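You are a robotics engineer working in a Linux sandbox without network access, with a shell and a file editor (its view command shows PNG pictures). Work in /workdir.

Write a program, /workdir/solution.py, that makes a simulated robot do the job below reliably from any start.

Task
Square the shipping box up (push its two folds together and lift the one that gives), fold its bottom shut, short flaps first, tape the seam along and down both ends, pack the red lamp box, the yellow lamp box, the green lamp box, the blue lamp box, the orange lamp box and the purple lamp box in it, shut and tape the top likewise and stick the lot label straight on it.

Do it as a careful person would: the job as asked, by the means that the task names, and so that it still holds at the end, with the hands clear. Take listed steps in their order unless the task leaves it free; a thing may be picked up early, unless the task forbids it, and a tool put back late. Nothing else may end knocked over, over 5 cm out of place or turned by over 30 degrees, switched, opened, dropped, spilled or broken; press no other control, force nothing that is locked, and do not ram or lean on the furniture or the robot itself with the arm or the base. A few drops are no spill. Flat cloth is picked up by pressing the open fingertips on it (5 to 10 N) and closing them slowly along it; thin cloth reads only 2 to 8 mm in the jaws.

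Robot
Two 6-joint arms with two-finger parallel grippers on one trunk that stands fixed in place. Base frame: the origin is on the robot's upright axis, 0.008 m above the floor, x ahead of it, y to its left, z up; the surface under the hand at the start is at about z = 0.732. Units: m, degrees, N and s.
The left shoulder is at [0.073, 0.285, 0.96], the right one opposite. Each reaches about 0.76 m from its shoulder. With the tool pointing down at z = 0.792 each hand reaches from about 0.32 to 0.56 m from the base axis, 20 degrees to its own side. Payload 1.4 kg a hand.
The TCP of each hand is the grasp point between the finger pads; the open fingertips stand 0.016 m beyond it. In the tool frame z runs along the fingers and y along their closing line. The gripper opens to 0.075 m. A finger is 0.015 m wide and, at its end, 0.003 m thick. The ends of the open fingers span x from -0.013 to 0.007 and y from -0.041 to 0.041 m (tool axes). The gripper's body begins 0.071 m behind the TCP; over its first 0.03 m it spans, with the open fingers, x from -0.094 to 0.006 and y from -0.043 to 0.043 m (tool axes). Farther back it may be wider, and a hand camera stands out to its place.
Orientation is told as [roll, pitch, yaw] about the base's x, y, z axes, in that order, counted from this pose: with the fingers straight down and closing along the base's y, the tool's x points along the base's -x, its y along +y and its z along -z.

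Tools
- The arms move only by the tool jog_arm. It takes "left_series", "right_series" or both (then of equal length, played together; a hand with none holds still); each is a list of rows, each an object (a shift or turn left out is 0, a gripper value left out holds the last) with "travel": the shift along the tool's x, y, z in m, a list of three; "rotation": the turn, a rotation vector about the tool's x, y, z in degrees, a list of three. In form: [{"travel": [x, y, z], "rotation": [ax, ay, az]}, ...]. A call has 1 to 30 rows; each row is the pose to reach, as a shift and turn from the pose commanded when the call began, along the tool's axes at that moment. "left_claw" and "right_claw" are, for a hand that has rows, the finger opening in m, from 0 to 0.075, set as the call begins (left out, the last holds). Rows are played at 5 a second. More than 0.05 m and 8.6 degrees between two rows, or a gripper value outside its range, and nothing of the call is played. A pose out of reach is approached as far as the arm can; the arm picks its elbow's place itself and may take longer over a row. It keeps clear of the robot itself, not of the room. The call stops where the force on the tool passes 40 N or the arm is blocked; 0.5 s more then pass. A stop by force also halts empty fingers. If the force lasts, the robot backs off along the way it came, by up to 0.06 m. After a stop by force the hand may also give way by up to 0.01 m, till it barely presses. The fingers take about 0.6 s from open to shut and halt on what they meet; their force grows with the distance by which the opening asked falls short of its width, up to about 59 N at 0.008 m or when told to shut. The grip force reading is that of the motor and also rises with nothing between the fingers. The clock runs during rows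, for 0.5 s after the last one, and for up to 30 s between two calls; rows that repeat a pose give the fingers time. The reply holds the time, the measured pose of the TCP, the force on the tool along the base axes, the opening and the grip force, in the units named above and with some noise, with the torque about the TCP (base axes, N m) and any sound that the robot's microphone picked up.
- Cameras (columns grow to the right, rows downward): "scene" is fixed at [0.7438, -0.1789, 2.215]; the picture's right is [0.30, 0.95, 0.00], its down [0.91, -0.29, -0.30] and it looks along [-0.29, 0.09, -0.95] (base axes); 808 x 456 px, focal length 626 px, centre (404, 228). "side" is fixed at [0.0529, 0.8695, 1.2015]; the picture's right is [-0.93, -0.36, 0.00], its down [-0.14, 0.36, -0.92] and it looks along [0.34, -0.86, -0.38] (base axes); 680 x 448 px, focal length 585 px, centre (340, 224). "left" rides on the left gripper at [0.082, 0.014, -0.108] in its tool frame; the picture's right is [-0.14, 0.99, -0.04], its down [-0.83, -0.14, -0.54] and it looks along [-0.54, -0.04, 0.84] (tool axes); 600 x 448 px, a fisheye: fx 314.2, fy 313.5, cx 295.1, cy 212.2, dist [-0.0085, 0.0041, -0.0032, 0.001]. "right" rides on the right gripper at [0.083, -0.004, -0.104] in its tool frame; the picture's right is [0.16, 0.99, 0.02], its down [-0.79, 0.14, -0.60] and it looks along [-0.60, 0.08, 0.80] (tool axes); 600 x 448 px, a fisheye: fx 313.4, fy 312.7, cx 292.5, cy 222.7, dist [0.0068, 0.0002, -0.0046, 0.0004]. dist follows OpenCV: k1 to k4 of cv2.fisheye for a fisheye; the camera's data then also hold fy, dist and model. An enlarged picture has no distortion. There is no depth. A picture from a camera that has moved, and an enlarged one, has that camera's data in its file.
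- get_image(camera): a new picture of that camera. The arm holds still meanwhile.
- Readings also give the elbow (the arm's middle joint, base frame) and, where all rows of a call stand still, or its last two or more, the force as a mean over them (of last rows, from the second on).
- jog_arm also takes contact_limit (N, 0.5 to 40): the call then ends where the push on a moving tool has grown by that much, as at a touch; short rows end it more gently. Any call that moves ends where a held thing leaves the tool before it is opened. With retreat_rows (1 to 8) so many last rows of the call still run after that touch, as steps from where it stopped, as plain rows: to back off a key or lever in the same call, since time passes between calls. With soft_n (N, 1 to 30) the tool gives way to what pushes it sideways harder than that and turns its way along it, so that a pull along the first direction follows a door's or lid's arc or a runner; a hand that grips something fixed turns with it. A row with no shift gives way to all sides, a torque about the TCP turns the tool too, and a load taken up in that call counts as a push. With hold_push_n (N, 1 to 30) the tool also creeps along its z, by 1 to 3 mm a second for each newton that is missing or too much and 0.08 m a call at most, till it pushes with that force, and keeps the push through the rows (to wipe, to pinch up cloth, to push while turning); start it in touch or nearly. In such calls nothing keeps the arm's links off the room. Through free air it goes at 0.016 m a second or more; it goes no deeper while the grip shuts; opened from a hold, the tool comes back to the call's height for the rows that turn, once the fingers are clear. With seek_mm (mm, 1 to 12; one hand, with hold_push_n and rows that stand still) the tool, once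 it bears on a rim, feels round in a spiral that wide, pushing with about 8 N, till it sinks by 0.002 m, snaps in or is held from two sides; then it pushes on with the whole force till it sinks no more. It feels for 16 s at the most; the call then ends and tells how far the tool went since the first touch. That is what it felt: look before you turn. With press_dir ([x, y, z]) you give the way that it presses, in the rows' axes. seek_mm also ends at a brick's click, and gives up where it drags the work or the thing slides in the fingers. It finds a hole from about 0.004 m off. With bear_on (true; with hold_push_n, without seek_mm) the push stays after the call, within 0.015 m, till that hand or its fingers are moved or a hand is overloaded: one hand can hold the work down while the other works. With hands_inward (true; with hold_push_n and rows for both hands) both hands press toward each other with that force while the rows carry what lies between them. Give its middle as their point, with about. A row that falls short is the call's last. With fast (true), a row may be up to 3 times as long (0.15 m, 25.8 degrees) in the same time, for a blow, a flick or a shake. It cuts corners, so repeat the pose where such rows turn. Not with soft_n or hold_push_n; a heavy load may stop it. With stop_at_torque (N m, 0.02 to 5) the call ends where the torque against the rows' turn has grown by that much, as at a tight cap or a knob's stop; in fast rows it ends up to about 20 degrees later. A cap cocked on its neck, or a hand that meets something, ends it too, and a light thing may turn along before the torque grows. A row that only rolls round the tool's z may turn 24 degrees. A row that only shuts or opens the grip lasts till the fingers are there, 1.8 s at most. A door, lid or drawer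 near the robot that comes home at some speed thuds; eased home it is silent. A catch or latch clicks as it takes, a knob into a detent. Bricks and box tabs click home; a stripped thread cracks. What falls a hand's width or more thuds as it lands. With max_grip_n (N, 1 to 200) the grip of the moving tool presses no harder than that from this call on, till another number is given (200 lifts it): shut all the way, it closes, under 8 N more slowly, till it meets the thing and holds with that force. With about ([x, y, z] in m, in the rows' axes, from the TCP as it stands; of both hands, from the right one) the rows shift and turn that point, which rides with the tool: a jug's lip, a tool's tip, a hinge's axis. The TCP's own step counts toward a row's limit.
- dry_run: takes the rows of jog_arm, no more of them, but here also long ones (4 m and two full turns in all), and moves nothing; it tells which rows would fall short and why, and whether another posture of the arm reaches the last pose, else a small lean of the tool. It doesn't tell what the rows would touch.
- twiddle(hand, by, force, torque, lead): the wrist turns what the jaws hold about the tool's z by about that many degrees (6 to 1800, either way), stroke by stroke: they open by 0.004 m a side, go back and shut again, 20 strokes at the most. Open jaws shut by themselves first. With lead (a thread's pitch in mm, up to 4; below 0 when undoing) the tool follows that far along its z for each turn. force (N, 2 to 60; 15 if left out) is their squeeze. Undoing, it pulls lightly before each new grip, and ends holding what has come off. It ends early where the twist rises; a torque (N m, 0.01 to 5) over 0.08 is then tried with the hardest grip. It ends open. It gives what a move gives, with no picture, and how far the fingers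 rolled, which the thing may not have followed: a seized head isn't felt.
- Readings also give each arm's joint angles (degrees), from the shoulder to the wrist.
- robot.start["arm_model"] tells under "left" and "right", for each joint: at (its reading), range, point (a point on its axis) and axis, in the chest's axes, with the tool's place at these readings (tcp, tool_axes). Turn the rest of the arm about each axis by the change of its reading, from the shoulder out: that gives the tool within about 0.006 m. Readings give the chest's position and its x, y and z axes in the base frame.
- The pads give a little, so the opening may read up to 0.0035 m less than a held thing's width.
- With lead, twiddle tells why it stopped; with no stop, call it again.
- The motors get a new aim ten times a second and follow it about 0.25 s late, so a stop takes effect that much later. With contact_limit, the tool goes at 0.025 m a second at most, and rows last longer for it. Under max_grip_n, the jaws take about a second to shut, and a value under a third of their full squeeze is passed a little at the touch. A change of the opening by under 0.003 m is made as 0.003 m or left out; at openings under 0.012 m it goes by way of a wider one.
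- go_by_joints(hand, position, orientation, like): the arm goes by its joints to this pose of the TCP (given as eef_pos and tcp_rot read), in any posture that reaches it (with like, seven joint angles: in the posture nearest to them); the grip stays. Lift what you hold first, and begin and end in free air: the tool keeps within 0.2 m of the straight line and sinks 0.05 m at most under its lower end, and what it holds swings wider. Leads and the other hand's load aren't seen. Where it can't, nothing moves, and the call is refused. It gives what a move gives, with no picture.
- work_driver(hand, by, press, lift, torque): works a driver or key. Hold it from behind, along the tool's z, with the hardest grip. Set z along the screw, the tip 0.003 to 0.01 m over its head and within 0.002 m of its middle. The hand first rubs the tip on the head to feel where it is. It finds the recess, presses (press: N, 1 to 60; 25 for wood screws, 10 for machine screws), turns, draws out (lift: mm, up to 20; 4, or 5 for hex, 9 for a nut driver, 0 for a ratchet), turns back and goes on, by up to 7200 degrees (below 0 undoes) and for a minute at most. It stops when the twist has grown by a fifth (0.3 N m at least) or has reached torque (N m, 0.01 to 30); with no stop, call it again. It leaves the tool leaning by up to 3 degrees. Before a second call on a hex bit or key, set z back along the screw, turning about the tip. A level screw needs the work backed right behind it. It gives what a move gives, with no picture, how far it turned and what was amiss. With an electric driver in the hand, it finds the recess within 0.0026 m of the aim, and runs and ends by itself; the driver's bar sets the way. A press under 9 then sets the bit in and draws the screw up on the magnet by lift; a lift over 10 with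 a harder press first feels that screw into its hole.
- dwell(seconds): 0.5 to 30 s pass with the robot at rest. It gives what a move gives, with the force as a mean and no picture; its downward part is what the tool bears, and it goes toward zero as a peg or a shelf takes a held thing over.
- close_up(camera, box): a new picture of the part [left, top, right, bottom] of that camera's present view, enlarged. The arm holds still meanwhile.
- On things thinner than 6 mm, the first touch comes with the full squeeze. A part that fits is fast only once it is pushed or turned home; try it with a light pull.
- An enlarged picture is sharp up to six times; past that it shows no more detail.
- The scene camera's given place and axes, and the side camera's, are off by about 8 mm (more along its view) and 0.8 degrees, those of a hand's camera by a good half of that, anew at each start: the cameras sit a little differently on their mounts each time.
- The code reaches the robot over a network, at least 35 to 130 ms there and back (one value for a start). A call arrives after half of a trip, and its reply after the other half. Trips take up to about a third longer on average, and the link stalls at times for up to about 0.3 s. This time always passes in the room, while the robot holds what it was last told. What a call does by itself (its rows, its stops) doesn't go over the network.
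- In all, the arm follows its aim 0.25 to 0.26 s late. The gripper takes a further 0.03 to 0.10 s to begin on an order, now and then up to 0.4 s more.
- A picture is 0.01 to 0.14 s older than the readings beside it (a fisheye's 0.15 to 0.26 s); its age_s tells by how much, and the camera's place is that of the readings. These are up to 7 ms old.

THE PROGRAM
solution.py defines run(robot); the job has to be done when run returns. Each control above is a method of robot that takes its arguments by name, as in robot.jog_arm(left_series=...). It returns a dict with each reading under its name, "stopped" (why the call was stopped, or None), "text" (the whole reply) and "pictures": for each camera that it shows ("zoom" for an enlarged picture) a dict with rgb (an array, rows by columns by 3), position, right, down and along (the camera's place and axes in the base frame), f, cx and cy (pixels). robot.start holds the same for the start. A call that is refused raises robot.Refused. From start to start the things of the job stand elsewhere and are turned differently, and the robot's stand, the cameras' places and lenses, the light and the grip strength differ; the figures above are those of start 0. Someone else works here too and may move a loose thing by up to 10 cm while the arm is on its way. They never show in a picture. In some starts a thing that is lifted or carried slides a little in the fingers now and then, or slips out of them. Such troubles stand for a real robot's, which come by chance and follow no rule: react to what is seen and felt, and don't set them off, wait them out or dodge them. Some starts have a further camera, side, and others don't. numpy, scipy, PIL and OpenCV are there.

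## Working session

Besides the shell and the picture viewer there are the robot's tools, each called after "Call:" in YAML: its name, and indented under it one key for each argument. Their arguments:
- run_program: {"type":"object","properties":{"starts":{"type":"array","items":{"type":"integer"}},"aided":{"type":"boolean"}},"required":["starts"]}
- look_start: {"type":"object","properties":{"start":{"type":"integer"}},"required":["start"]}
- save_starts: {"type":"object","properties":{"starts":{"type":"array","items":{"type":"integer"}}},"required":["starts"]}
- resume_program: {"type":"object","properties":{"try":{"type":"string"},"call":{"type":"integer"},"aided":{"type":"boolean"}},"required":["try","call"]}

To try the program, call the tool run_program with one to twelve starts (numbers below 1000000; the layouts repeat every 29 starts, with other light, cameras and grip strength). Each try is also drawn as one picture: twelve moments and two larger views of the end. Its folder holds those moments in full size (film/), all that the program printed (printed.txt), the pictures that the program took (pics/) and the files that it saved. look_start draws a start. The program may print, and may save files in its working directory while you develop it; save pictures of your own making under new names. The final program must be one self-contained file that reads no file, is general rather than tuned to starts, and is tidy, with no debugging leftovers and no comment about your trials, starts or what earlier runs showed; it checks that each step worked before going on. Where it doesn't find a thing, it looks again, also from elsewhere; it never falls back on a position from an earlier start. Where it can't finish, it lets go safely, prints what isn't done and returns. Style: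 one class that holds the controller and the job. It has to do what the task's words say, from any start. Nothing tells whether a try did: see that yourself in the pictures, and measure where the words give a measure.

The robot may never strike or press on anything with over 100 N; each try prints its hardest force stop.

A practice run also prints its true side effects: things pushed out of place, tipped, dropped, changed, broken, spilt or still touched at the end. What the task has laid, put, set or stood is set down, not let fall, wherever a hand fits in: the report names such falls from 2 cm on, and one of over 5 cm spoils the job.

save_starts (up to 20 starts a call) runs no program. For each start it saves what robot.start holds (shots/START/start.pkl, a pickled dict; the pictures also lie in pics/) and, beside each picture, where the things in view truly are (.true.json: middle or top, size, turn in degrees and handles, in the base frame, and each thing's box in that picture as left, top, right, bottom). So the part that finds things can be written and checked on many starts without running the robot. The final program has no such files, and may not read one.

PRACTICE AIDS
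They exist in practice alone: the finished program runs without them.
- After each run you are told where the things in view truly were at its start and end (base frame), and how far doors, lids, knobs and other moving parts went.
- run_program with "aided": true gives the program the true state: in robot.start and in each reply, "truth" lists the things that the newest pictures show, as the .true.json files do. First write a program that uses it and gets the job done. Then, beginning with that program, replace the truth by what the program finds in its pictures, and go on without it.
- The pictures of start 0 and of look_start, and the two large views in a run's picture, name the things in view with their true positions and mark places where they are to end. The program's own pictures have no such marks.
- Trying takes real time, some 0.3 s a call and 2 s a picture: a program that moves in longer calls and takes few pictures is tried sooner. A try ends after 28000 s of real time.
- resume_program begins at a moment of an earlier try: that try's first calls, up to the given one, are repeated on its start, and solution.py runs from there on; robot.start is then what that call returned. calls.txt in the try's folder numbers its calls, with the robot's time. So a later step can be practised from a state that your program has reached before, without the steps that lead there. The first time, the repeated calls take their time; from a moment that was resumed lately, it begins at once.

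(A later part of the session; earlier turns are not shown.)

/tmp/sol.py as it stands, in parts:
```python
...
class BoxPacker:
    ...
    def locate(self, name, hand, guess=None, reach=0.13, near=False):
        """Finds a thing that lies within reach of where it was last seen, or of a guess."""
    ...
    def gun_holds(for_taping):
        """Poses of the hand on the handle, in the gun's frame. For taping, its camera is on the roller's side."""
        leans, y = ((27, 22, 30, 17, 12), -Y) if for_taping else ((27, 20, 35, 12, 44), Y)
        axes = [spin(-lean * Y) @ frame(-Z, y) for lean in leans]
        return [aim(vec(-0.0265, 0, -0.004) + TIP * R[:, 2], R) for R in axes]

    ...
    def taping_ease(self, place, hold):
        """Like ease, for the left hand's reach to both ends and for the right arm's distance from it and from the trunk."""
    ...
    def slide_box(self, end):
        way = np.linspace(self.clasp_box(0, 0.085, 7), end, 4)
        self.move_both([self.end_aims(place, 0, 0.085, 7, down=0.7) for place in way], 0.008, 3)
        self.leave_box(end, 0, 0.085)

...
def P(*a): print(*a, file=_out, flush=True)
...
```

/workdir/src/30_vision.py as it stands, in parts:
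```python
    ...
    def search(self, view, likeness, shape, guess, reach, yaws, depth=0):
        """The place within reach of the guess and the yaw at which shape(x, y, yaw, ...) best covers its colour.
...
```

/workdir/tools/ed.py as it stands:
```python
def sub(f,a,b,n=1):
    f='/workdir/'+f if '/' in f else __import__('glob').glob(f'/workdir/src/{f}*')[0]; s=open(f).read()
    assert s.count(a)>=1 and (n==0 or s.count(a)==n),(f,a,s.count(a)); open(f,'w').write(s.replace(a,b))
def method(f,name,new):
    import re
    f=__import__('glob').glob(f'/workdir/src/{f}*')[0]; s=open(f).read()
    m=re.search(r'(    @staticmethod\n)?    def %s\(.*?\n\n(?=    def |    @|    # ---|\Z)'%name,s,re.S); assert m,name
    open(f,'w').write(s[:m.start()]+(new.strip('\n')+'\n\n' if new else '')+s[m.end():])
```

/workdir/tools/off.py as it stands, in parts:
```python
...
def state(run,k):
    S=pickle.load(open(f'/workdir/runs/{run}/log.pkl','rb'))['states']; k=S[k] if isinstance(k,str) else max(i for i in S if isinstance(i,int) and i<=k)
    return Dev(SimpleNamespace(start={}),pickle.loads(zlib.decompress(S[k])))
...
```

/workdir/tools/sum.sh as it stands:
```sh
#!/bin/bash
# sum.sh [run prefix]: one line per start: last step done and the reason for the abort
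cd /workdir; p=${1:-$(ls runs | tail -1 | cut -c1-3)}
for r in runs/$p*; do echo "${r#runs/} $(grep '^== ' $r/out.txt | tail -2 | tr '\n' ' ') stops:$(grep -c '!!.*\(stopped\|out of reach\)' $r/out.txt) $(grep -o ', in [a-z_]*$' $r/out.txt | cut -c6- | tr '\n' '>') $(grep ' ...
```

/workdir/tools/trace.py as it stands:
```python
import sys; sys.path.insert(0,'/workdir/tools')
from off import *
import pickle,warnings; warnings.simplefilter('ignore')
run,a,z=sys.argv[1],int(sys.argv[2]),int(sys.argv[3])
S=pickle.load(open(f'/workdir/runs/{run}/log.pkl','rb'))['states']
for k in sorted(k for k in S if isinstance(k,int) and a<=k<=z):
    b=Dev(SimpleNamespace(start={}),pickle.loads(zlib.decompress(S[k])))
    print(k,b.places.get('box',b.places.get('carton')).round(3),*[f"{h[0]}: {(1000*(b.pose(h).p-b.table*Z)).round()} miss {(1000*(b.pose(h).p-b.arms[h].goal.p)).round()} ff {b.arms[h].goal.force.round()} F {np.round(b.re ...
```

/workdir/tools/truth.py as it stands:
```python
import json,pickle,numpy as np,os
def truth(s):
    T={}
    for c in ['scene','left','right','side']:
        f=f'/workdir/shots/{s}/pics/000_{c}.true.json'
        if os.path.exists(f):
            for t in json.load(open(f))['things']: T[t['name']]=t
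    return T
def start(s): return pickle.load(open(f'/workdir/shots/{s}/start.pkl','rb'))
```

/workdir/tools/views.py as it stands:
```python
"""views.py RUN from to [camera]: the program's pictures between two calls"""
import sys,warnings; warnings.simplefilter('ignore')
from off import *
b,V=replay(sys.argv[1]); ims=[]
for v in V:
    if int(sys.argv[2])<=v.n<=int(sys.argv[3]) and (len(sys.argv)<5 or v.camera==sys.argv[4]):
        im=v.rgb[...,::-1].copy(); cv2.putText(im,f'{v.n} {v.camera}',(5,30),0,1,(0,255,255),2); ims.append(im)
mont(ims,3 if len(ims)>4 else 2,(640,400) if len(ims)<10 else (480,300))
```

```bash
cd /workdir; bash tools/sum.sh; grep 'AGAIN\|nudge 0\.\|repark\|stopped\|FALLEN\|ANEW\|leant\|out of reach' runs/$(ls runs | tail -1 | cut -c1-3)*/out.txt | cut -c6-200
```

```text
149_start1003 == [568] t=1240.5 s19 == [568] t=1240.5 end  stops:2  
149_start262 == [554] t=1235.6 s19 == [554] t=1235.6 end  stops:0  
149_start263 == [525] t=1155.8 s19 == [525] t=1155.8 end  stops:0  
149_start264 == [510] t=1099.6 s19 == [510] t=1099.6 end  stops:0  
149_start265 == [565] t=1229.8 s19 == [565] t=1229.8 end  stops:0  
149_start266 == [173] t=381.4 s5 == [508] t=948.9 end  stops:30 travel>travel>play>expect> RuntimeError: a move was cut short: stopped in row 5 (right hand): the arm was blocked (hand on something outside); the commanded pose is now the meas
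149_start267 == [533] t=1149.9 s19 == [533] t=1149.9 end  stops:0  
149_start268 == [531] t=1153.5 s19 == [531] t=1153.5 end  stops:0  
149_start269 == [509] t=1093.4 s19 == [509] t=1093.4 end  stops:0  
149_start270 == [506] t=1162.8 s19 == [506] t=1162.8 end  stops:0  
149_start271 == [577] t=1271.0 s19 == [577] t=1271.0 end  stops:1  
149_start272 == [562] t=1251.2 s19 == [562] t=1251.2 end  stops:1  
149_start1003/out.txt:[85] !! stopped in row 4 (left hand): the held thing left the tool; the commanded pose is now the measured one
149_start1003/out.txt:   FALLEN ('left', 'gun') [0.4934 0.3136 0.8203]
149_start1003/out.txt:[100] !! stopped in row 1 (left hand): the held thing left the tool; the commanded pose is now the measured one
149_start1003/out.txt:   FALLEN ('left', 'gun') [0.4935 0.3051 0.8284]
149_start1003/out.txt:   repark -12.130638521315626 0.9579099255461913 0.8490727169906158
149_start265/out.txt:   nudge 0.012 -0.21 0.23
149_start266/out.txt:[82] !! stopped in row 1 (left hand): the held thing left the tool; the commanded pose is now the measured one
149_start266/out.txt:[194] !! left hand out of reach, approached as far as the arm can: row 6 (row 6: the arm would meet the other arm; short by 0.006 m and 2.0 degrees)
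149_start266/out.txt: -44[196] !! left hand out of reach, approached as far as the arm can: row 2 (row 2: the arm would meet the other arm; short by 0.006 m and 0.0 degrees)
149_start266/out.txt: -44[197] !! left hand out of reach, approached as far as the arm can: row 1 (row 1: the arm would meet the other arm; short by 0.005 m and 0.0 degrees)
149_start266/out.txt: -7S[207] !! the right forearm leant on something, up to 5 N
149_start266/out.txt: -4[208] !! the right forearm leant on something, up to 6 N
149_start266/out.txt: -1[209] !! the right forearm leant on something, up to 4 N
149_start266/out.txt:   AGAIN: right end
149_start266/out.txt:[220] !! left hand out of reach, approached as far as the arm can: row 8 (row 8: the arm would meet the other arm; short by 0.005 m and 2.0 degrees)
149_start266/out.txt: -27[222] !! left hand out of reach, approached as far as the arm can: row 2 (row 2: the arm would meet the other arm; short by 0.005 m and 0.0 degrees)
149_start266/out.txt: -27[223] !! left hand out of reach, approached as far as the arm can: row 1 (row 1: the arm would meet the other arm; short by 0.005 m and 0.0 degrees)
149_start266/out.txt:   AGAIN: right end
149_start266/out.txt:   AGAIN: the tape doesn't go on in one piece
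149_start266/out.txt:[263] !! left hand out of reach, approached as far as the arm can: row 6 (row 6: the arm would meet the other arm; short by 0.013 m and 4.0 degrees)
149_start266/out.txt:[263] !! right hand out of reach, approached as far as the arm can: row 6 (row 6: the arm would meet the other arm; short by 0.006 m and 1.0 degrees)
149_start266/out.txt: -40[265] !! left hand out of reach, approached as far as the arm can: row 2 (row 2: the arm would meet the other arm; short by 0.006 m and 0.0 degrees)
149_start266/out.txt: -40[266] !! left hand out of reach, approached as far as the arm can: row 1 (row 1: the arm would meet the other arm; short by 0.005 m and 0.0 degrees)
149_start266/out.txt:[275] !! left hand out of reach, approached as far as the arm can: row 7 (row 7: the arm would meet the other arm; short by 0.008 m and 2.0 degrees)
149_start266/out.txt: 14[276] !! left hand out of reach, approached as far as the arm can: row 1 (row 1: the arm would meet the other arm; short by 0.005 m and 0.0 degrees)
149_start266/out.txt: 13[277] !! left hand out of reach, approached as far as the arm can: row 1 (row 1: the arm would meet the other arm; short by 0.006 m and 0.0 degrees)
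149_start266/out.txt: 13[278] !! left hand out of reach, approached as far as the arm can: row 16 (row 16: the arm can't take that pose from this posture; short by 0.007 m and 0.0 degrees)
149_start266/out.txt: 14 19 8[281] !! left hand out of reach, approached as far as the arm can: row 13 (row 13: the arm can't take that pose from this posture; short by 0.005 m and 0.0 degrees)
149_start266/out.txt:   AGAIN: right end
149_start266/out.txt:   AGAIN: right end
149_start266/out.txt:   AGAIN: the tape doesn't go on in one piece
149_start266/out.txt:[335] !! left hand out of reach, approached as far as the arm can: row 6 (row 6: the arm would meet the other arm; short by 0.014 m and 4.0 degrees)
149_start266/out.txt:[335] !! right hand out of reach, approached as far as the arm can: row 6 (row 6: the arm would meet the other arm; short by 0.005 m and 1.0 degrees)
149_start266/out.txt:[335] !! the right forearm leant on something, up to 4 N
149_start266/out.txt:[336] !! left hand out of reach, approached as far as the arm can: row 1 (row 1: the arm would meet the other arm; short by 0.003 m and 0.0 degrees)
149_start266/out.txt: -47[337] !! left hand out of reach, approached as far as the arm can: row 1 (row 1: the arm would meet the other arm; short by 0.005 m and 0.0 degrees)
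149_start266/out.txt: -47[338] !! left hand out of reach, approached as far as the arm can: row 1 (row 1: the arm would meet the other arm; short by 0.005 m and 0.0 degrees)
149_start266/out.txt: -47[339] !! the right forearm leant on something, up to 5 N
149_start266/out.txt: -45[340] !! the right forearm leant on something, up to 6 N
149_start266/out.txt: -36R[341] !! the right forearm leant on something, up to 6 N
149_start266/out.txt: -25[342] !! the right forearm leant on something, up to 4 N
149_start266/out.txt:[347] !! left hand out of reach, approached as far as the arm can: row 7 (row 7: the arm would meet the other arm; short by 0.004 m and 1.0 degrees)
149_start266/out.txt:   AGAIN: right end
149_start266/out.txt:   AGAIN: right end
149_start266/out.txt:   AGAIN: the tape doesn't go on in one piece
149_start266/out.txt:   ANEW the tape doesn't go on in one piece
149_start266/out.txt:   repark -2.250654406392864 -2.250654406392864 1.0
149_start266/out.txt:   AGAIN: the tape gun doesn't stay seated in the fingers
149_start266/out.txt:   repark -2.528525555913429 -2.5255794307793202 0.7223379236407005
149_start266/out.txt:   AGAIN: the tape gun doesn't stay seated in the fingers
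149_start266/out.txt:   repark -3.859741760063808 -3.859741760063808 1.0
149_start266/out.txt:   AGAIN: the tape gun doesn't stay seated in the fingers
149_start266/out.txt:   repark -5.70912489352583 -5.70912489352583 0.9373834463006959
149_start266/out.txt:   AGAIN: the tape gun doesn't stay seated in the fingers
149_start266/out.txt:   repark -6.505743523168254 -6.505582906531241 1.0
149_start266/out.txt:[437] !! the right forearm leant on something, up to 5 N
149_start266/out.txt: -51[438] !! the right forearm leant on something, up to 6 N
149_start266/out.txt: -51[439] !! the right forearm leant on something, up to 9 N
149_start266/out.txt: -51[440] !! the right forearm leant on something, up to 6 N
149_start266/out.txt: -51 -50 -47 -36 -27R -19[446] !! the right forearm leant on something, up to 7 N
149_start266/out.txt:   AGAIN: right end
149_start266/out.txt:[463] !! the right forearm leant on something, up to 13 N
149_start266/out.txt:[464] !! the right forearm leant on something, up to 10 N
149_start266/out.txt: -41 -42 -45 -44 -42 -38 -33 -27 -20[474] !! right hand out of reach, approached as far as the arm can: row 1 (row 1: the arm is stretched; short by 0.015 m and 4.0 degrees)
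149_start266/out.txt:   AGAIN: right end
149_start266/out.txt:[477] !! left hand out of reach, approached as far as the arm can: row 13 (row 13: joint 4 at its end (1 is at the shoulder); short by 0.028 m and 3.0 degrees)
149_start266/out.txt:   ANEW a pose was out of reach
149_start266/out.txt:[481] !! left hand out of reach, approached as far as the arm can: row 3 (row 3: the arm would meet the other arm; short by 0.011 m and 2.0 degrees)
149_start266/out.txt:[485] !! left hand out of reach, approached as far as the arm can: row 1 (row 1: the arm would meet the other arm; short by 0.008 m and 0.0 degrees)
149_start266/out.txt:[486] !! the left upper arm leant on something, up to 10 N
149_start266/out.txt:[486] !! stopped in row 3 (right hand): the arm was blocked (hand on something outside); the commanded pose is now the measured one
149_start266/out.txt:[488] !! stopped (left hand): the arm was blocked (upper arm on the other arm); the commanded pose is now the measured one
149_start266/out.txt:[492] !! the left upper arm leant on something, up to 5 N
149_start266/out.txt:   repark -8.066414345159618 -8.023985120344822 1.0
149_start266/out.txt:[499] !! the left upper arm leant on something, up to 31 N
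149_start266/out.txt:[499] !! stopped in row 15 (right hand): the force on the tool passed its limit at 44 N (the readings are from after the stop) (forearm on the other arm); the commanded pose 
149_start266/out.txt:   ANEW a move was cut short: stopped in row 15 (right hand): the force on the tool passed its limit at 44 N (the readings are from after the stop) (forearm on the other arm)
149_start266/out.txt:[502] !! the left upper arm leant on something, up to 8 N
149_start266/out.txt:[504] !! the left upper arm leant on something, up to 16 N
149_start266/out.txt:[506] !! the left upper arm leant on something, up to 31 N
149_start266/out.txt:[506] !! stopped in row 5 (right hand): the arm was blocked (hand on something outside); the commanded pose is now the measured one
149_start266/out.txt:[508] !! the right forearm leant on something, up to 9 N
149_start266/out.txt:    self.expect(jolts >= 0, "a move was cut short: " + stopped)
149_start266/out.txt:RuntimeError: a move was cut short: stopped in row 5 (right hand): the arm was blocked (hand on something outside); the commanded pose is now the measured one
149_start267/out.txt:   nudge 0.012 -0.06 0.3
149_start270/out.txt:   AGAIN: the hand gets no hold of the blue lamp box
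149_start271/out.txt:   nudge 0.02 -18.1 0.26
149_start271/out.txt:   repark 0.6254182433491714 1.0 0.9704371918579042
149_start271/out.txt:   AGAIN: the hand gets no hold of the blue lamp box
149_start271/out.txt:[529] !! stopped in row 3 (left hand): the held thing left the tool; the commanded pose is now the measured one
149_start271/out.txt:   FALLEN ('left', 'gun') [0.5533 0.3319 0.7996]
149_start272/out.txt:[83] !! stopped in row 2 (left hand): the held thing left the tool; the commanded pose is now the measured one
```

```bash
cd /workdir; sed -n '/ s3$/,/\[263\]/p' runs/149_start266/out.txt | cut -c1-190; cd tools; ../py views.py 149_start266 172 262
```

```text
== [132] t=260.2 s3
   done: square the box up cpu 18
[  0.4435   0.0549 -75.5955  90.    ]
   box [  0.412   0.051 -90.721  87.596  -0.307   3.988   7.112   0.572] 0.79

== [142] t=302.0 s4
   done: stand it on its head cpu 16
   box [  0.404   0.052 -90.794  87.173   0.      3.272   1.497   0.044] 0.95
   box [  0.406   0.061 -89.754  86.191  -0.323  56.228   1.066   0.64 ] 0.99
   miss left [ 0. -1.  2.]
  [146] (0, 56, 0, 0) T: [0.325, 0.065, 0.877] -90.0 88 in [0.4, 0.065, 0.929] th [87.4, 92.6] bb=-3 bt=1 fb=0 lb=0 rb=105
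   box [  0.407   0.066 -89.239  86.008  -0.     56.073   2.645   0.567] 0.89
   box [  0.413   0.061 -91.767  87.426   0.     56.012   9.15   55.662] 1.0
   miss right [-2. -4. -0.]
  [152] (0, 56, 0, 56) T: [0.323, 0.067, 0.877] -91.0 88 in [0.398, 0.066, 0.929] th [87.4, 92.6] bb=-1 fb=0 lb=108 lt=0 rb=53
[154] reach (travel) -10.4 right [ 44.  23.  80.  37.  81. 127.]
   box [  0.416   0.059 -94.259  87.743   0.13   56.016   6.714  55.813] 0.93
[156] reach (travel) -12.3 right [ 44.  23.  80.  36.  82. 129.]
[157] reach -13.3 right [ 45.  26.  84.  33.  87. 130.]
   box [  0.413   0.056 -93.328  87.591  -0.     89.974   6.943  90.06 ] 0.96
   miss right [ 1.  2. -5.]
  [158] (0, 90, 0, 90) T: [0.326, 0.064, 0.877] -93.0 88 in [0.401, 0.061, 0.929] th [87.4, 92.6] bb=-1 fb=0 lb=93 lt=0 rb=95
   box [  0.41    0.059 -89.202  85.678  -1.121  89.995  40.055  90.   ] 0.7
   miss left [-1. 10. 11.]
  [161] (0, 90, 40, 90) T: [0.332, 0.056, 0.877] -89.0 88 in [0.407, 0.058, 0.929] th [87.4, 92.6] bb=29 fb=0 lb=95 lt=-4 rb=98
[162] reach -9.0 right [ 40.  23. 107.   5.  70. 126.]
   box [  0.405   0.055 -85.388  85.496   0.     89.935  89.161  90.   ] 0.75
   miss left [-2.  6.  6.]
  [164] (0, 90, 90, 90) T: [0.326, 0.051, 0.879] -85.0 88 in [0.401, 0.059, 0.931] th [87.4, 92.6] bb=76 fb=-1 lb=88 lt=-4 rb=89
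   nudge 0 -1.42 -1.42
   box [  0.413   0.058 -86.195  86.88    0.     90.     90.     90.   ] 0.85
[169] reach (travel) -10.4 left [  9.  20.  83.  97.  29. -50.]
[170] reach -10.4 left [  9.  20.  83.  97.  29. -50.]
   box [  0.413   0.056 -87.105  87.535  90.     90.     90.016  90.   ] 0.88
   miss left [-2. -6. -0.]
  [171] (90, 90, 90, 90) T: [0.328, 0.051, 0.879] -85.0 88 in [0.403, 0.058, 0.931] th [87.6, 92.4] bb=90 fb=90 lb=90 lt=-4 rb=90

== [173] t=381.4 s5
   done: fold its bottom shut cpu 4
   box [  0.411   0.051 -85.832  87.077  90.     89.742  89.662  90.   ] 0.73
   taping ease -1.3243097970103346 -0.9271838545667874
   gun ease 1.0
   box [  0.413   0.051 -85.882  87.382  90.     89.697  89.469  90.   ] 0.75
   seat [ 0.0005 -0.0002 -0.0001  0.0829 -1.4991  0.2952] 0.59
   roll [-3.5  0.3  0.1] 0.62 up 0
[194] !! left hand out of reach, approached as far as the arm can: row 6 (row 6: the arm would meet the other arm; short by 0.006 m and 2.0 degrees)
   press [ 3. -2.  1.] [ 1.  1. -3.] 1
 -44[196] !! left hand out of reach, approached as far as the arm can: row 2 (row 2: the arm would meet the other arm; short by 0.006 m and 0.0 degrees)
 -44[197] !! left hand out of reach, approached as far as the arm can: row 1 (row 1: the arm would meet the other arm; short by 0.005 m and 0.0 degrees)
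 -44 -37 -28R -19 -9R 6R 18R[206] !! heard: snap
 -7S[207] !! the right forearm leant on something, up to 5 N
 -4[208] !! the right forearm leant on something, up to 6 N
 -1[209] !! the right forearm leant on something, up to 4 N
 -12 -12 -10 -13R[214] !! heard: snap
   box [  0.412   0.058 -85.939  87.667  90.     89.934  89.531  90.   ] 0.78
   AGAIN: right end
   seat [ 0.0002 -0.0002 -0.0001  0.0699 -0.8131  0.356 ] 0.62
   roll [6.3 0.3 0.1] 0.25 up 0
[220] !! left hand out of reach, approached as far as the arm can: row 8 (row 8: the arm would meet the other arm; short by 0.005 m and 2.0 degrees)
   press [ 7. -0. 17.] [ 9.  2. -1.] 7
 -27[222] !! left hand out of reach, approached as far as the arm can: row 2 (row 2: the arm would meet the other arm; short by 0.005 m and 0.0 degrees)
 -27[223] !! left hand out of reach, approached as far as the arm can: row 1 (row 1: the arm would meet the other arm; short by 0.005 m and 0.0 degrees)
 -27 -23 -14R -5 13R 16 19[231] !! heard: snap
   box [  0.413   0.059 -86.562  87.775  90.     89.987  89.507  90.   ] 0.84
   AGAIN: right end
   seat [ 0.0006 -0.     -0.0001  0.0664 -1.2237  0.3821] 0.73
   miss 0.006537003396646646
   AGAIN: the tape doesn't go on in one piece
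   box [  0.413   0.059 -86.422  87.374  90.     89.947  89.559  90.   ] 0.73
   taping ease -1.8942312083465749 -0.8660254037844387
   gun ease 1.0
   box [  0.415   0.059 -86.504  87.702  90.     89.956  89.352  90.   ] 0.77
   seat [-0.0003 -0.     -0.0001  0.0411 -0.3954 -0.214 ] 0.74
   roll [-3.8  0.1 -0.1] 0.71 up 0
[263] !! left hand out of reach, approached as far as the arm can: row 6 (row 6: the arm would meet the other arm; short by 0.013 m and 4.0 degrees)
```

View /workdir/view/a.png

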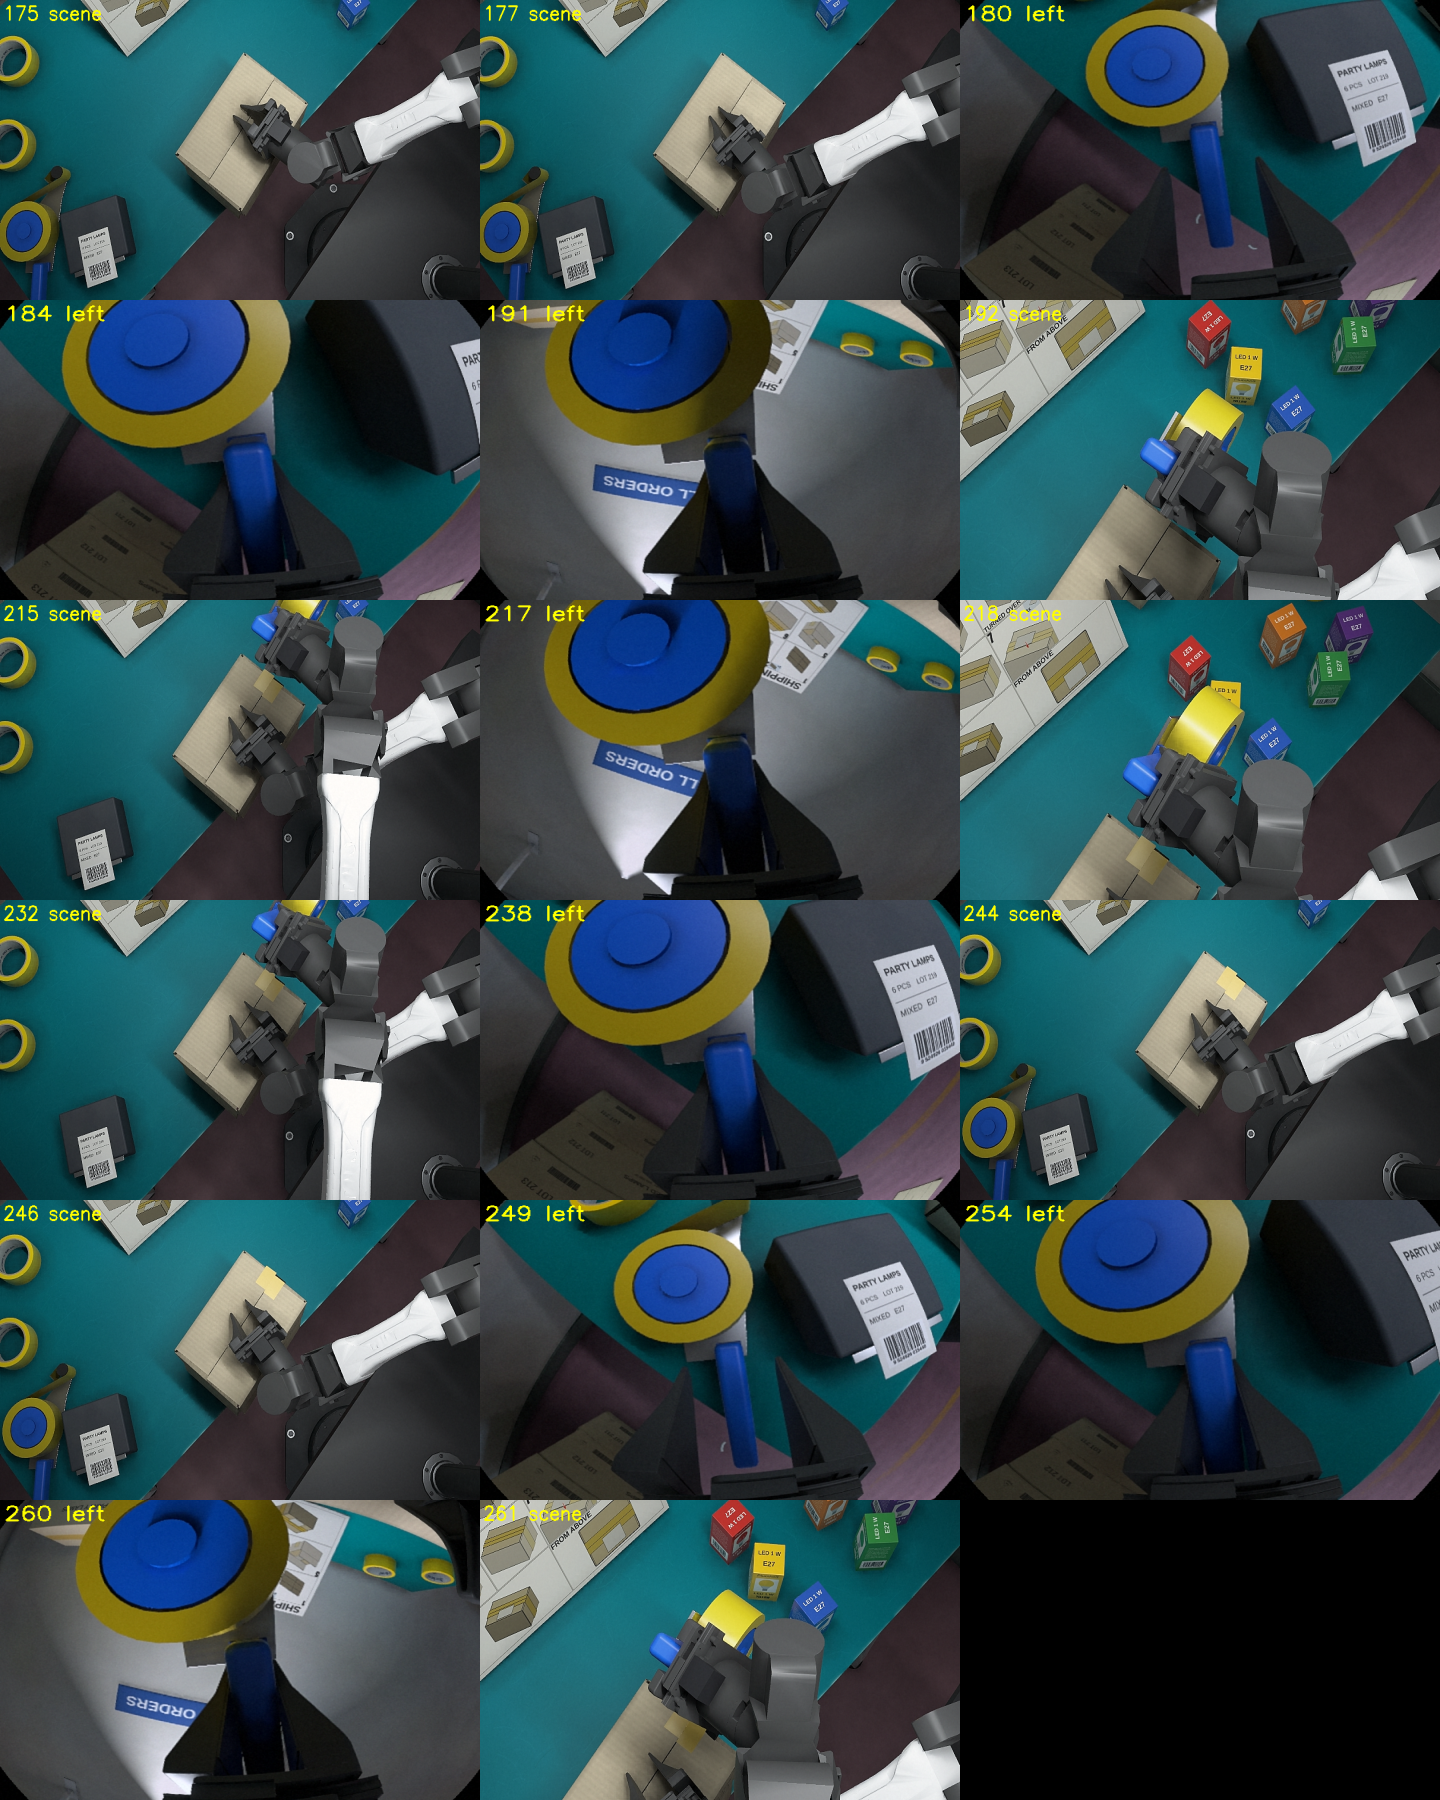

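```bash
cd /workdir; cat src/70_turn.py; ./py tools/show.py stand_up end_aims clamp clamp_ends let_go_ends shut_flaps 2>/dev/null; grep -n "    def " src/55_square.py src/60_flaps.py; sed -n '/ s2$/,/ s3$/p' runs/149_start266/out.txt | cut -c1-190
```

```text
    # ------------------------------------------------------------------ turning the box over and sliding it

    def end_aims(self, place, across, up, squeeze=0, out=0, down=0):
        """Aims with the shut fingertips against the two end walls, at a point across the box and up from the table."""
        u, a, toward = mix(place[2], X, Y), mix(place[2], Y, -X), mix((place[2] - 90) / 2, X, Y)
        point, ahead = vec(*place[:2], self.table + up) + across * a, mix(75, np.cross(Z, toward), -Z)
        return {hand: aim(point - side * (LENGTH / 2 + 0.007 + out) * u,
                          frame(mix(48, side * toward, ahead), -toward) @ spin(-25 * side * Z), side * squeeze * u - down * Z)
                for hand, side in SIDE.items()}

    def clasp_box(self, across, up, squeeze):
        place = self.approach("box", lambda place: self.end_aims(place, across, up + 0.02, out=0.03))
        self.move_both([self.end_aims(place, across, up, out=out) for out in (0.012, 0)])
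        self.move_both([self.end_aims(place, across, up, share * squeeze) for share in (0.3, 0.6, 1)])
        apart = np.linalg.norm(self.pose("left").p - self.pose("right").p)
        P("   apart", apart)
        self.expect(abs(apart - LENGTH - 0.012) < 0.015, "the hands get no hold of the box")
        return place

    def leave_box(self, place, across, up):
        self.move_both([self.end_aims(place, across, up, squeeze) for squeeze in (7, 4, 0)]
                       + [self.end_aims(place, across, up, out=0.015), self.end_aims(place, across, up + 0.02, out=0.035)])
        self.note("box", place)
        for hand in HANDS:
            self.stand_back(hand)
        self.locate("box", "left")

    def slide_box(self, end):
        way = np.linspace(self.clasp_box(0, 0.085, 7), end, 4)
        self.move_both([self.end_aims(place, 0, 0.085, 7, down=0.7) for place in way], 0.008, 3)
        self.leave_box(end, 0, 0.085)

    def turn_over(self):
        """Lifts the box below its middle, so that it swings over between the fingertips, and rolls it onto its bottom."""
        across, up = 0.03, ON_FLAPS / 2
        place = self.clasp_box(-across, up, 12)
        self.move_both([self.end_aims(place, *point, 12) for point in ((-0.015, 0.12), (0, 0.14), (0, 0.165))], 0.006)
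        edge, radius = -WIDTH / 2 - BOARD, np.hypot(WIDTH / 2 + BOARD + across, up)
        arc = [vec(edge, 0) + radius * mix(angle, X, Y)[:2] for angle in (80, 70, 60, 50)]
        self.move_both([self.end_aims(place, arc[0][0], 0.165, 12)])
        self.move_both([self.end_aims(place, *point, 12) for point in (*arc, (across, up))], 0.006)
        self.rim, self.flaps = ON_BOTTOM, (0, 0, 0, 0)
        self.leave_box(place, across, up)

    def stand_up(self):
        """Takes the lying carton by a bottom flap and stands it on its top flaps."""
        place, target = self.places["carton"], self.work_place()
        pitch, skew = self.choose(lambda angles: self.lift_ease(place, *angles), [(5, 25), (12, 22)])
        crease, yaw = self.upper_crease(place), place[2]
        pinch = self.lift_aim(crease, yaw, pitch, skew)
        self.travel("left", shifted(pinch, -0.075 * mix(yaw, Y, -X)), 0.05)
        self.move({"left": [pinch]})
        self.grip("left", 0)
        a = mix(target[2], Y, -X)
        edge = vec(*target[:2], self.table + 0.011) - 0.06 * a
        arc = [self.lift_aim(edge + 0.241 * mix(angle + 39.5, -a, Z), target[2], 66, skew) for angle in (63, 72, 82, 92)]
        self.move({"left": [self.lift_aim(crease + 0.11 * Z, yaw, 50, skew), shifted(arc[0], 0.02 * Z)]}, 0.012)
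        self.move({"left": arc[:1]}, 0.004)
        self.grip("left", 0.035)
        self.move({"left": arc[1:]}, 0.008)
        self.move({"left": [shifted(arc[-1], 0.07 * Z - 0.01 * a)]})
        del self.obstacles["carton"]
        self.note("box", target)
        self.stand_back("left")
        P(target)
        self.locate("box", "left")

    def end_aims(self, place, across, up, squeeze=0, out=0, down=0):
        """Aims with the shut fingertips against the two end walls, at a point across the box and up from the table."""
        u, a, toward = mix(place[2], X, Y), mix(place[2], Y, -X), mix((place[2] - 90) / 2, X, Y)
        point, ahead = vec(*place[:2], self.table + up) + across * a, mix(75, np.cross(Z, toward), -Z)
        return {hand: aim(point - side * (LENGTH / 2 + 0.007 + out) * u,
                          frame(mix(48, side * toward, ahead), -toward) @ spin(-25 * side * Z), side * squeeze * u - down * Z)
                for hand, side in SIDE.items()}

src/55_square.py:3:    def fold_aims(self, place, points, tilts=(28, 15), squeeze=0, down=0, across=0):
src/55_square.py:11:    def opening_aims(self, place, rise, tip):
src/55_square.py:22:    def lift_aim(crease, yaw, pitch, skew, depth=0.047):
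src/55_square.py:27:    def upper_crease(self, place):
src/55_square.py:32:    def lift_ease(self, place, pitch, skew):
src/55_square.py:37:    def sliding_way(start, end):
src/55_square.py:41:    def squaring_ease(self, place):
src/55_square.py:53:    def reach_folds(self, plan):
src/55_square.py:71:    def slide_carton(self, end):
src/55_square.py:73:        def hold_of(numbers):
src/55_square.py:76:        def score(numbers):
src/55_square.py:93:    def folds_held(self, place):
src/55_square.py:97:    def touch_right_fold(self, place, height):
src/55_square.py:99:        def aims(out, up, squeeze=0):
src/55_square.py:115:    def crack_open(self, place, gape):
src/55_square.py:117:        def apart():
src/55_square.py:139:    def squaring_place(self):
src/55_square.py:148:    def gape(self):
src/55_square.py:153:    def square_up(self):
src/55_square.py:179:    def stand_up(self):
src/60_flaps.py:3:    def on_box(self, goal, place=None):
src/60_flaps.py:9:    def work(self, ways, step=0.01, turn=6, claws=None):
src/60_flaps.py:13:    def fold(self, ways, flaps, highest=0.008, step=0.01):
src/60_flaps.py:25:    def slant(flap, slope, skew):
src/60_flaps.py:31:    def on_edge(self, flap, angle, force, up=0):
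src/60_flaps.py:37:    def on_face(self, flap, angle, force, slope, skew, up=0):
src/60_flaps.py:42:    def bar(lean, force, along=0.02, up=0.002, swing=0):
src/60_flaps.py:47:    def short_stroke(self, flap, firm=1, bent=False):
src/60_flaps.py:54:    def flap_strokes(self):
src/60_flaps.py:56:        def wing(angle, tilt, force=0, at=0, off=ZERO):
src/60_flaps.py:76:    def keep_box_at(self, place):
src/60_flaps.py:80:    def crease_short_flap(self, hand, flap, place):
src/60_flaps.py:96:    def hold_short_flaps(self, strokes, place):
src/60_flaps.py:106:    def shut_flaps(self):
== [99] t=177.6 s2
   done: lay the tape gun ready cpu 20
   squaring place [  0.4297   0.0671 -87.0391] 2.868461063400819
fold 0.0007
20 0.0204
[  0.4476   0.0622 -90.3646] [  0.4517   0.0477 -92.4304  91.5289]
  [132] squared T: [0.447, 0.046, 0.752] -91.0 0 in [0.397, 0.048, 0.828] th [91.7] bb=0 lb=0 rb=0

== [132] t=260.2 s3
```

```bash
cd /workdir; sed -n '1,24p;76,126p' src/60_flaps.py; cat > /tmp/t2.py <<'E'
import re,glob,numpy as np
np.set_printoptions(precision=3,suppress=True,linewidth=200)
R=[]
for f in sorted(glob.glob('/workdir/runs/14[2-69]*/out.txt')):
    s=open(f).read(); m=re.search(r'square the box up cpu \d+\n(?:.*\n)*?\[ *([-\d. ]+)\]\n   box \[([-\d. ]+)\]',s); e=re.findall(r'taping ease ([-\d.]+)',s)
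    if not m or not e: continue
    t=np.array(m[1].split(),float)[:3]; b=np.array(m[2].split(),float)[:3]; n=re.findall(r'nudge (\S+) (\S+)',s)
    R.append((f.split('/')[-2],t,(b-t)*(1000,1000,1),[round(float(x),2) for x in e],n))
D=np.array([r[2] for r in R]); print(len(R),np.percentile(D,[0,5,25,50,75,95,100],axis=0).T)
print(np.percentile([r[3][0] for r in R],[0,5,10,25,50,75]),np.percentile([r[3][-1] for r in R],[0,5,10,25,50,75]))
for r in R:
    if min(r[3])<.25 or abs(r[2][2])>6 or np.hypot(*r[2][:2])>20: print(r[0],r[1],r[2].round(),r[3],r[4])
E
./py /tmp/t2.py; ./py tools/trace.py 149_start266 132 142 | cut -c1-200
```

```text
    # ------------------------------------------------------------------ shutting the flaps

    def on_box(self, goal, place=None):
        """An aim that is given from the middle of the box's rim, in the base frame."""
        place = self.places["box"] if place is None else place
        R = spin(place[2] * Z)
        return Aim(vec(*place[:2], self.table + self.rim) + R @ goal.p, *(R @ part for part in goal[1:]))

    def work(self, ways, step=0.01, turn=6, claws=None):
        """Like move, for aims on the box."""
        self.move({hand: [self.on_box(goal) for goal in way] for hand, way in ways.items()}, step, turn, claws)

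    def fold(self, ways, flaps, highest=0.008, step=0.01):
        """Like work, to fold the flaps to these angles. It tells whether the first hand got down and the box stayed."""
        hand, before = next(iter(ways)), self.places["box"]
        self.work(ways, step, 4)
        self.flaps = flaps
        self.follow_box()
        miss, moved = self.pose(hand).p - self.arms[hand].goal.p, (self.places["box"] - before)[:2]
        P("   miss", hand, (1000 * miss @ spin(self.places["box"][2] * Z)).round())
        self.short(str(flaps))
        return -0.014 < miss[2] < highest and np.linalg.norm(moved) < highest + 0.014

    @staticmethod
    def keep_box_at(self, place):
        if np.linalg.norm((self.places["box"] - place)[:3] * (1, 1, 0.002)) > 0.027:
            self.slide_box(place)

    def crease_short_flap(self, hand, flap, place):
        """Folds the short flap that lies across from a hand in so far that it springs only part way back."""
        firm, bent = 1, False
        for _ in range(4):
            self.keep_box_at(place)
            way = self.short_stroke(flap, firm, bent)
            self.approach("box", lambda place: {hand: self.on_box(way[0], place)})
            if self.fold({hand: way}, (0, 56, 0, 56 * (hand == "right"))):
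                steps = (75, 2, 58, 16), (55, 0, 58, 25), (45, 0, 58, 30, 0.01), (45, 0, 50, 35, 0.06)
                return self.work({hand: [self.on_face(flap, *step) for step in steps]}, 0.015)
            P("   AGAIN: short flap")
            firm, bent = firm + 0.2 * (self.above_aim(hand) > 0.008), True
            self.move({hand: [shifted(self.pose(hand), up * Z) for up in (0, 0.11)]})
            self.follow_box()
        raise RuntimeError(f"the {OTHER[hand]} flap doesn't fold")

    def hold_short_flaps(self, strokes, place):
        """Lays the side of the right hand across both short flaps."""
        self.keep_box_at(place)
        self.approach("box", lambda place: {"right": self.on_box(strokes.both[0], place)})
        if self.fold({"right": strokes.both}, (0, 90, 0, 90)):
            return True
        self.work({"right": strokes.both[2::-1]})
        self.flaps = 0, 56, 0, 56
        return False

    def shut_flaps(self):
        """Folds the short flaps in and the long ones over them. The right hand stays on to hold these down."""
        strokes, place = self.flap_strokes(), self.places["box"]
        self.crease_short_flap("left", RIGHT_FLAP, place)
        self.stand_back("left")
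        self.crease_short_flap("right", LEFT_FLAP, place)
        self.insist(partial(self.hold_short_flaps, strokes, place), "the short flaps don't stay down")
        self.travel("left", self.on_box(strokes.back[0]), 0)
        self.expect(self.fold({"left": strokes.back}, (0, 90, 40, 90), 0.02), "the back flap doesn't fold")
        self.work({"left": strokes.back_on, "right": strokes.off_both}, 0.015)
        self.expect(self.fold({"left": strokes.back_down}, (0, 90, 90, 90), 0.02, 0.008), "the back flap doesn't go down")
        self.nudge_box()
        self.travel("right", self.on_box(strokes.hold[0]), 0.02)
        self.work({"right": strokes.hold}, 0.012)
        self.work({"left": strokes.off_back}, 0.015)
        self.follow_box()
        self.travel("left", self.on_box(strokes.front[0]))
        self.expect(self.fold({"left": strokes.front}, (90, 90, 90, 90), 0.014), "the front flap doesn't fold")
        self.work({"right": strokes.bar}, 0.015)
        self.work({"left": strokes.off_front, "right": [self.bar(80, 17)] * 3}, 0.015)

59 [[-31.5    -7.28   -3.65   -1.8     0.7     3.73    8.8  ]
 [ -5.     -3.18    0.85    2.1     3.75    5.91    7.5  ]
 [-15.126  -2.797  -0.505  -0.162   0.187   0.547   1.778]]
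[-1.32  -0.837 -0.11   0.37   0.57   0.75 ] [-3.27   0.067  0.192  0.43   0.58   0.72 ]
143_start177 [  0.435   0.072 -71.615] [-5.  1. -3.] [0.2, 0.45] [('0', '-0.08'), ('0', '0.3')]
143_start228 [  0.425   0.07  -70.979] [-4.  6.  0.] [0.1, 0.58] [('0.012', '-0.14'), ('0', '0.03'), ('0.012', '-0.0'), ('0', '0.3')]
144_start229 [  0.43    0.075 -70.346] [-2.  2. -0.] [0.12, 0.6] [('0', '0.03'), ('0', '0.3')]
144_start233 [  0.437   0.046 -75.05 ] [ 0.  5. -0.] [0.24, 0.51] [('0', '0.16'), ('0', '0.3')]
144_start235 [  0.434   0.073 -66.949] [-6. -3. -2.] [0.76, 0.83, -2.78, -1.72, -0.39, -0.39, -0.39, -1.5] [('0', '0.3'), ('0', '0.3')]
144_start236 [  0.443   0.038 -74.985] [1. 4. 0.] [-0.54, 0.75] [('0.03', '-0.45'), ('0', '-0.59'), ('0', '0.3')]
144_start237 [  0.444   0.042 -77.162] [3. 1. 0.] [-0.9, 0.65] [('0.012', '-0.83'), ('0', '-0.93'), ('0', '0.3')]
145_start231 [  0.446   0.064 -72.764] [ 1.  6. -0.] [0.59, 0.07] [('0', '0.3'), ('0', '0.07')]
145_start243 [  0.455   0.046 -76.151] [-10.  -2.  -8.] [-0.27, 0.41] [('0', '-0.36'), ('0', '0.3')]
145_start244 [  0.421   0.082 -68.331] [ 0.  0. -2.] [0.38, 0.08] [('0', '0.3'), ('0', '0.05')]
145_start245 [  0.424   0.062 -70.085] [-1.  8. -0.] [0.09, 0.02, 0.04] [('0', '0.03'), ('0', '0.0')]
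145_start248 [  0.436   0.06  -74.128] [ 4. -0.  0.] [0.66, 0.21] [('0', '0.3'), ('0', '0.19')]
146_start261 [  0.431   0.075 -71.481] [-5.  1. -1.] [-1.11, 0.16, 0.14, 0.12] [('0', '-0.17'), ('0', '0.14')]
149_start265 [  0.431   0.05  -76.188] [-7. -5. -5.] [-0.83, 0.76] [('0.012', '-0.21'), ('0', '-0.89'), ('0', '0.3')]
149_start266 [  0.444   0.055 -75.596] [-32.  -4. -15.] [-1.32, -1.89, -2.12, -1.65, -3.27] [('0', '-1.42')]
149_start267 [  0.453   0.046 -75.521] [4. 1. 0.] [-0.07, 0.44] [('0.012', '-0.06'), ('0', '-0.07'), ('0', '0.3')]
132 [  0.452   0.048 -92.43   91.529] l: [174. 361. 341.] miss [ 2.  0. -0.] ff [0. 0. 0.] F [ 1. -1. -1.] r: [ 228. -398.  275.] miss [ 3. -0.  0.] ff [0. 0. 0.] F [1. 1. 1.]
133 [  0.452   0.048 -92.43   91.529] l: [293.  58. 163.] miss [-0.  0.  3.] ff [0. 0. 0.] F [-1. -1.  3.] r: [ 228. -398.  275.] miss [ 3. -0.  1.] ff [0. 0. 0.] F [ 0.  1. -0.]
134 [  0.452   0.048 -92.43   91.529] l: [368.  56. 163.] miss [-1.  1.  2.] ff [0. 0. 0.] F [ 0.  0. -1.] r: [ 228. -398.  275.] miss [ 3. -0.  1.] ff [0. 0. 0.] F [ 0.  0. -1.]
136 [  0.452   0.048 -92.43   91.529] l: [423.  51. 289.] miss [-2.  1. -3.] ff [0. 0. 0.] F [-4.  3. -5.] r: [ 228. -398.  275.] miss [ 3. -0.  1.] ff [0. 0. 0.] F [1. 1. 1.]
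137 [  0.452   0.048 -92.43   91.529] l: [423.  51. 266.] miss [-2.  1. -5.] ff [0. 0. 0.] F [ 1. -2. -1.] r: [ 228. -398.  275.] miss [ 3. -0.  1.] ff [0. 0. 0.] F [2. 0. 1.]
139 [  0.452   0.048 -92.43   91.529] l: [526.  78. 219.] miss [-3.  1.  2.] ff [0. 0. 0.] F [-3.  1.  0.] r: [ 228. -398.  275.] miss [ 3. -0.  1.] ff [0. 0. 0.] F [-0. -0.  0.]
140 [  0.452   0.048 -92.43   91.529] l: [521.  76. 289.] miss [1. 1. 2.] ff [0. 0. 0.] F [-4.  2. -3.] r: [ 228. -398.  275.] miss [ 3. -0.  1.] ff [0. 0. 0.] F [ 1. -1.  0.]
141 [  0.443   0.055 -75.596  90.   ] l: [179. 358. 345.] miss [ 6. -3.  3.] ff [0. 0. 0.] F [-0.  1.  2.] r: [ 228. -398.  275.] miss [ 3. -0.  1.] ff [0. 0. 0.] F [ 1. -0.  1.]
142 [  0.412   0.051 -90.721  87.596] l: [179. 358. 345.] miss [ 6. -3.  3.] ff [0. 0. 0.] F [-0.  1.  2.] r: [ 228. -398.  275.] miss [ 3. -0.  1.] ff [0. 0. 0.] F [ 1. -0.  1.]
```

```bash
cd /workdir; cat > /tmp/t3.py <<'E'
import sys; sys.path[:0]=['/workdir/tools']
from off import *
for run in ('144_start236','144_start237','145_start243','146_start261','149_start265','149_start266','149_start267'):
    a=state(run,'s4'); b=state(run,'s5'); p=b.places['box']
    E=lambda p:max(b.taping_ease(p,h) for h in b.gun_holds(True))
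    print(run,a.places['box'][:3],p[:3],'ease %.2f'%E(p),' x',[round(E(p+(d,0,0,0)),2) for d in (-.01,.01)],' y',[round(E(p+(0,d,0,0)),2) for d in (-.015,.015)],' yaw',[round(E(p+(0,0,d,0)),2) for d in (-4,4,8)])
E
./py /tmp/t3.py | sed 's/np.float64//g'; for r in 144_start236 144_start237 146_start261 149_start265; do sed -n '/ s5$/,/ s6$/p' runs/$r/out.txt | grep '!!\|AGAIN' | cut -c1-160; echo; done
```

```text
144_start236 [  0.4441   0.0418 -74.983 ] [  0.426    0.0618 -82.3571] ease -0.59  x [(-0.68), (-0.48)]  y [(-0.56), (-0.69)]  yaw [(-1.05), (-0.14), (0.29)]
144_start237 [  0.447    0.0428 -77.1052] [  0.4239   0.0401 -82.5181] ease -0.91  x [(-1.06), (-0.8)]  y [(-0.82), (-1.05)]  yaw [(-1.36), (-0.48), (-0.04)]
145_start243 [  0.4448   0.0438 -84.453 ] [  0.4354   0.0424 -81.4314] ease -0.21  x [(-0.35), (-0.08)]  y [(-0.13), (-0.28)]  yaw [(-0.76), (0.34), (0.35)]
146_start261 [  0.426    0.0761 -72.3813] [  0.4123   0.0689 -72.0713] ease 0.06  x [(-0.51), (0.62)]  y [(0.06), (0.05)]  yaw [(-0.21), (0.38), (0.77)]
149_start265 [  0.4241   0.0447 -81.2368] [  0.421    0.0449 -83.5118] ease -0.79  x [(-0.89), (-0.69)]  y [(-0.66), (-0.8)]  yaw [(-1.14), (-0.3), (0.16)]
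149_start266 [  0.4119   0.0514 -90.721 ] [  0.4134   0.0559 -87.1049] ease -1.47  x [(-1.57), (-1.38)]  y [(-1.37), (-1.59)]  yaw [(-1.8), (-1.04), (-0.61)]
149_start267 [  0.4571   0.0468 -75.3852] [  0.439    0.0488 -77.4402] ease -0.05  x [(-0.18), (0.08)]  y [(0.05), (-0.13)]  yaw [(-0.49), (0.4), (0.84)]
 -17 -14 -22R -30 -38 -47R -55[243] !! heard: snap

 -19 -14 -23R -31 -39 -50R -59[226] !! heard: snap

 -40 -48 -53 -52 -42 -32R -22 -14R -5 14R[213] !! right hand out of reach, approached as far as the arm can: row 14 (row 14: the arm would meet the robot's body
 -17 -13 -21R -31 -39 -47R -54[237] !! heard: snap

 -18 -14 -22R -30 -39 -45R -56[232] !! heard: snap
```

```bash
cd /workdir; cat > /tmp/ed4.py <<'E'
import sys; sys.path[:0]=['/workdir/tools']
from ed import *
method('60','keep_box_at','''
    def keep_box_at(self, place, play=0.027):
        if np.linalg.norm((self.places["box"] - place)[:3] * (1, 1, 0.002)) > play:
            self.slide_box(place)
''')
sub('55','''        P(target)
        self.locate("box", "left")
''','''        P(target)
        self.locate("box", "left")
        self.keep_box_at(target, 0.018)
''')
E
./py /tmp/ed4.py; cat tools/go.py; cd tools; ../py go.py 7 149_start266 s3
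```

```text
"""go.py UNTIL [run key]: dev build that does the job's steps up to UNTIL"""
import sys; import dev
st=None
if len(sys.argv)>2: d,n,st=dev.getstate(*sys.argv[2:4]); print(d,n)
open('/workdir/solution.py','w').write(dev.text('d4',st)+f'\nUNTIL={sys.argv[1]}\n')
/workdir/runs/149_start266 132
```

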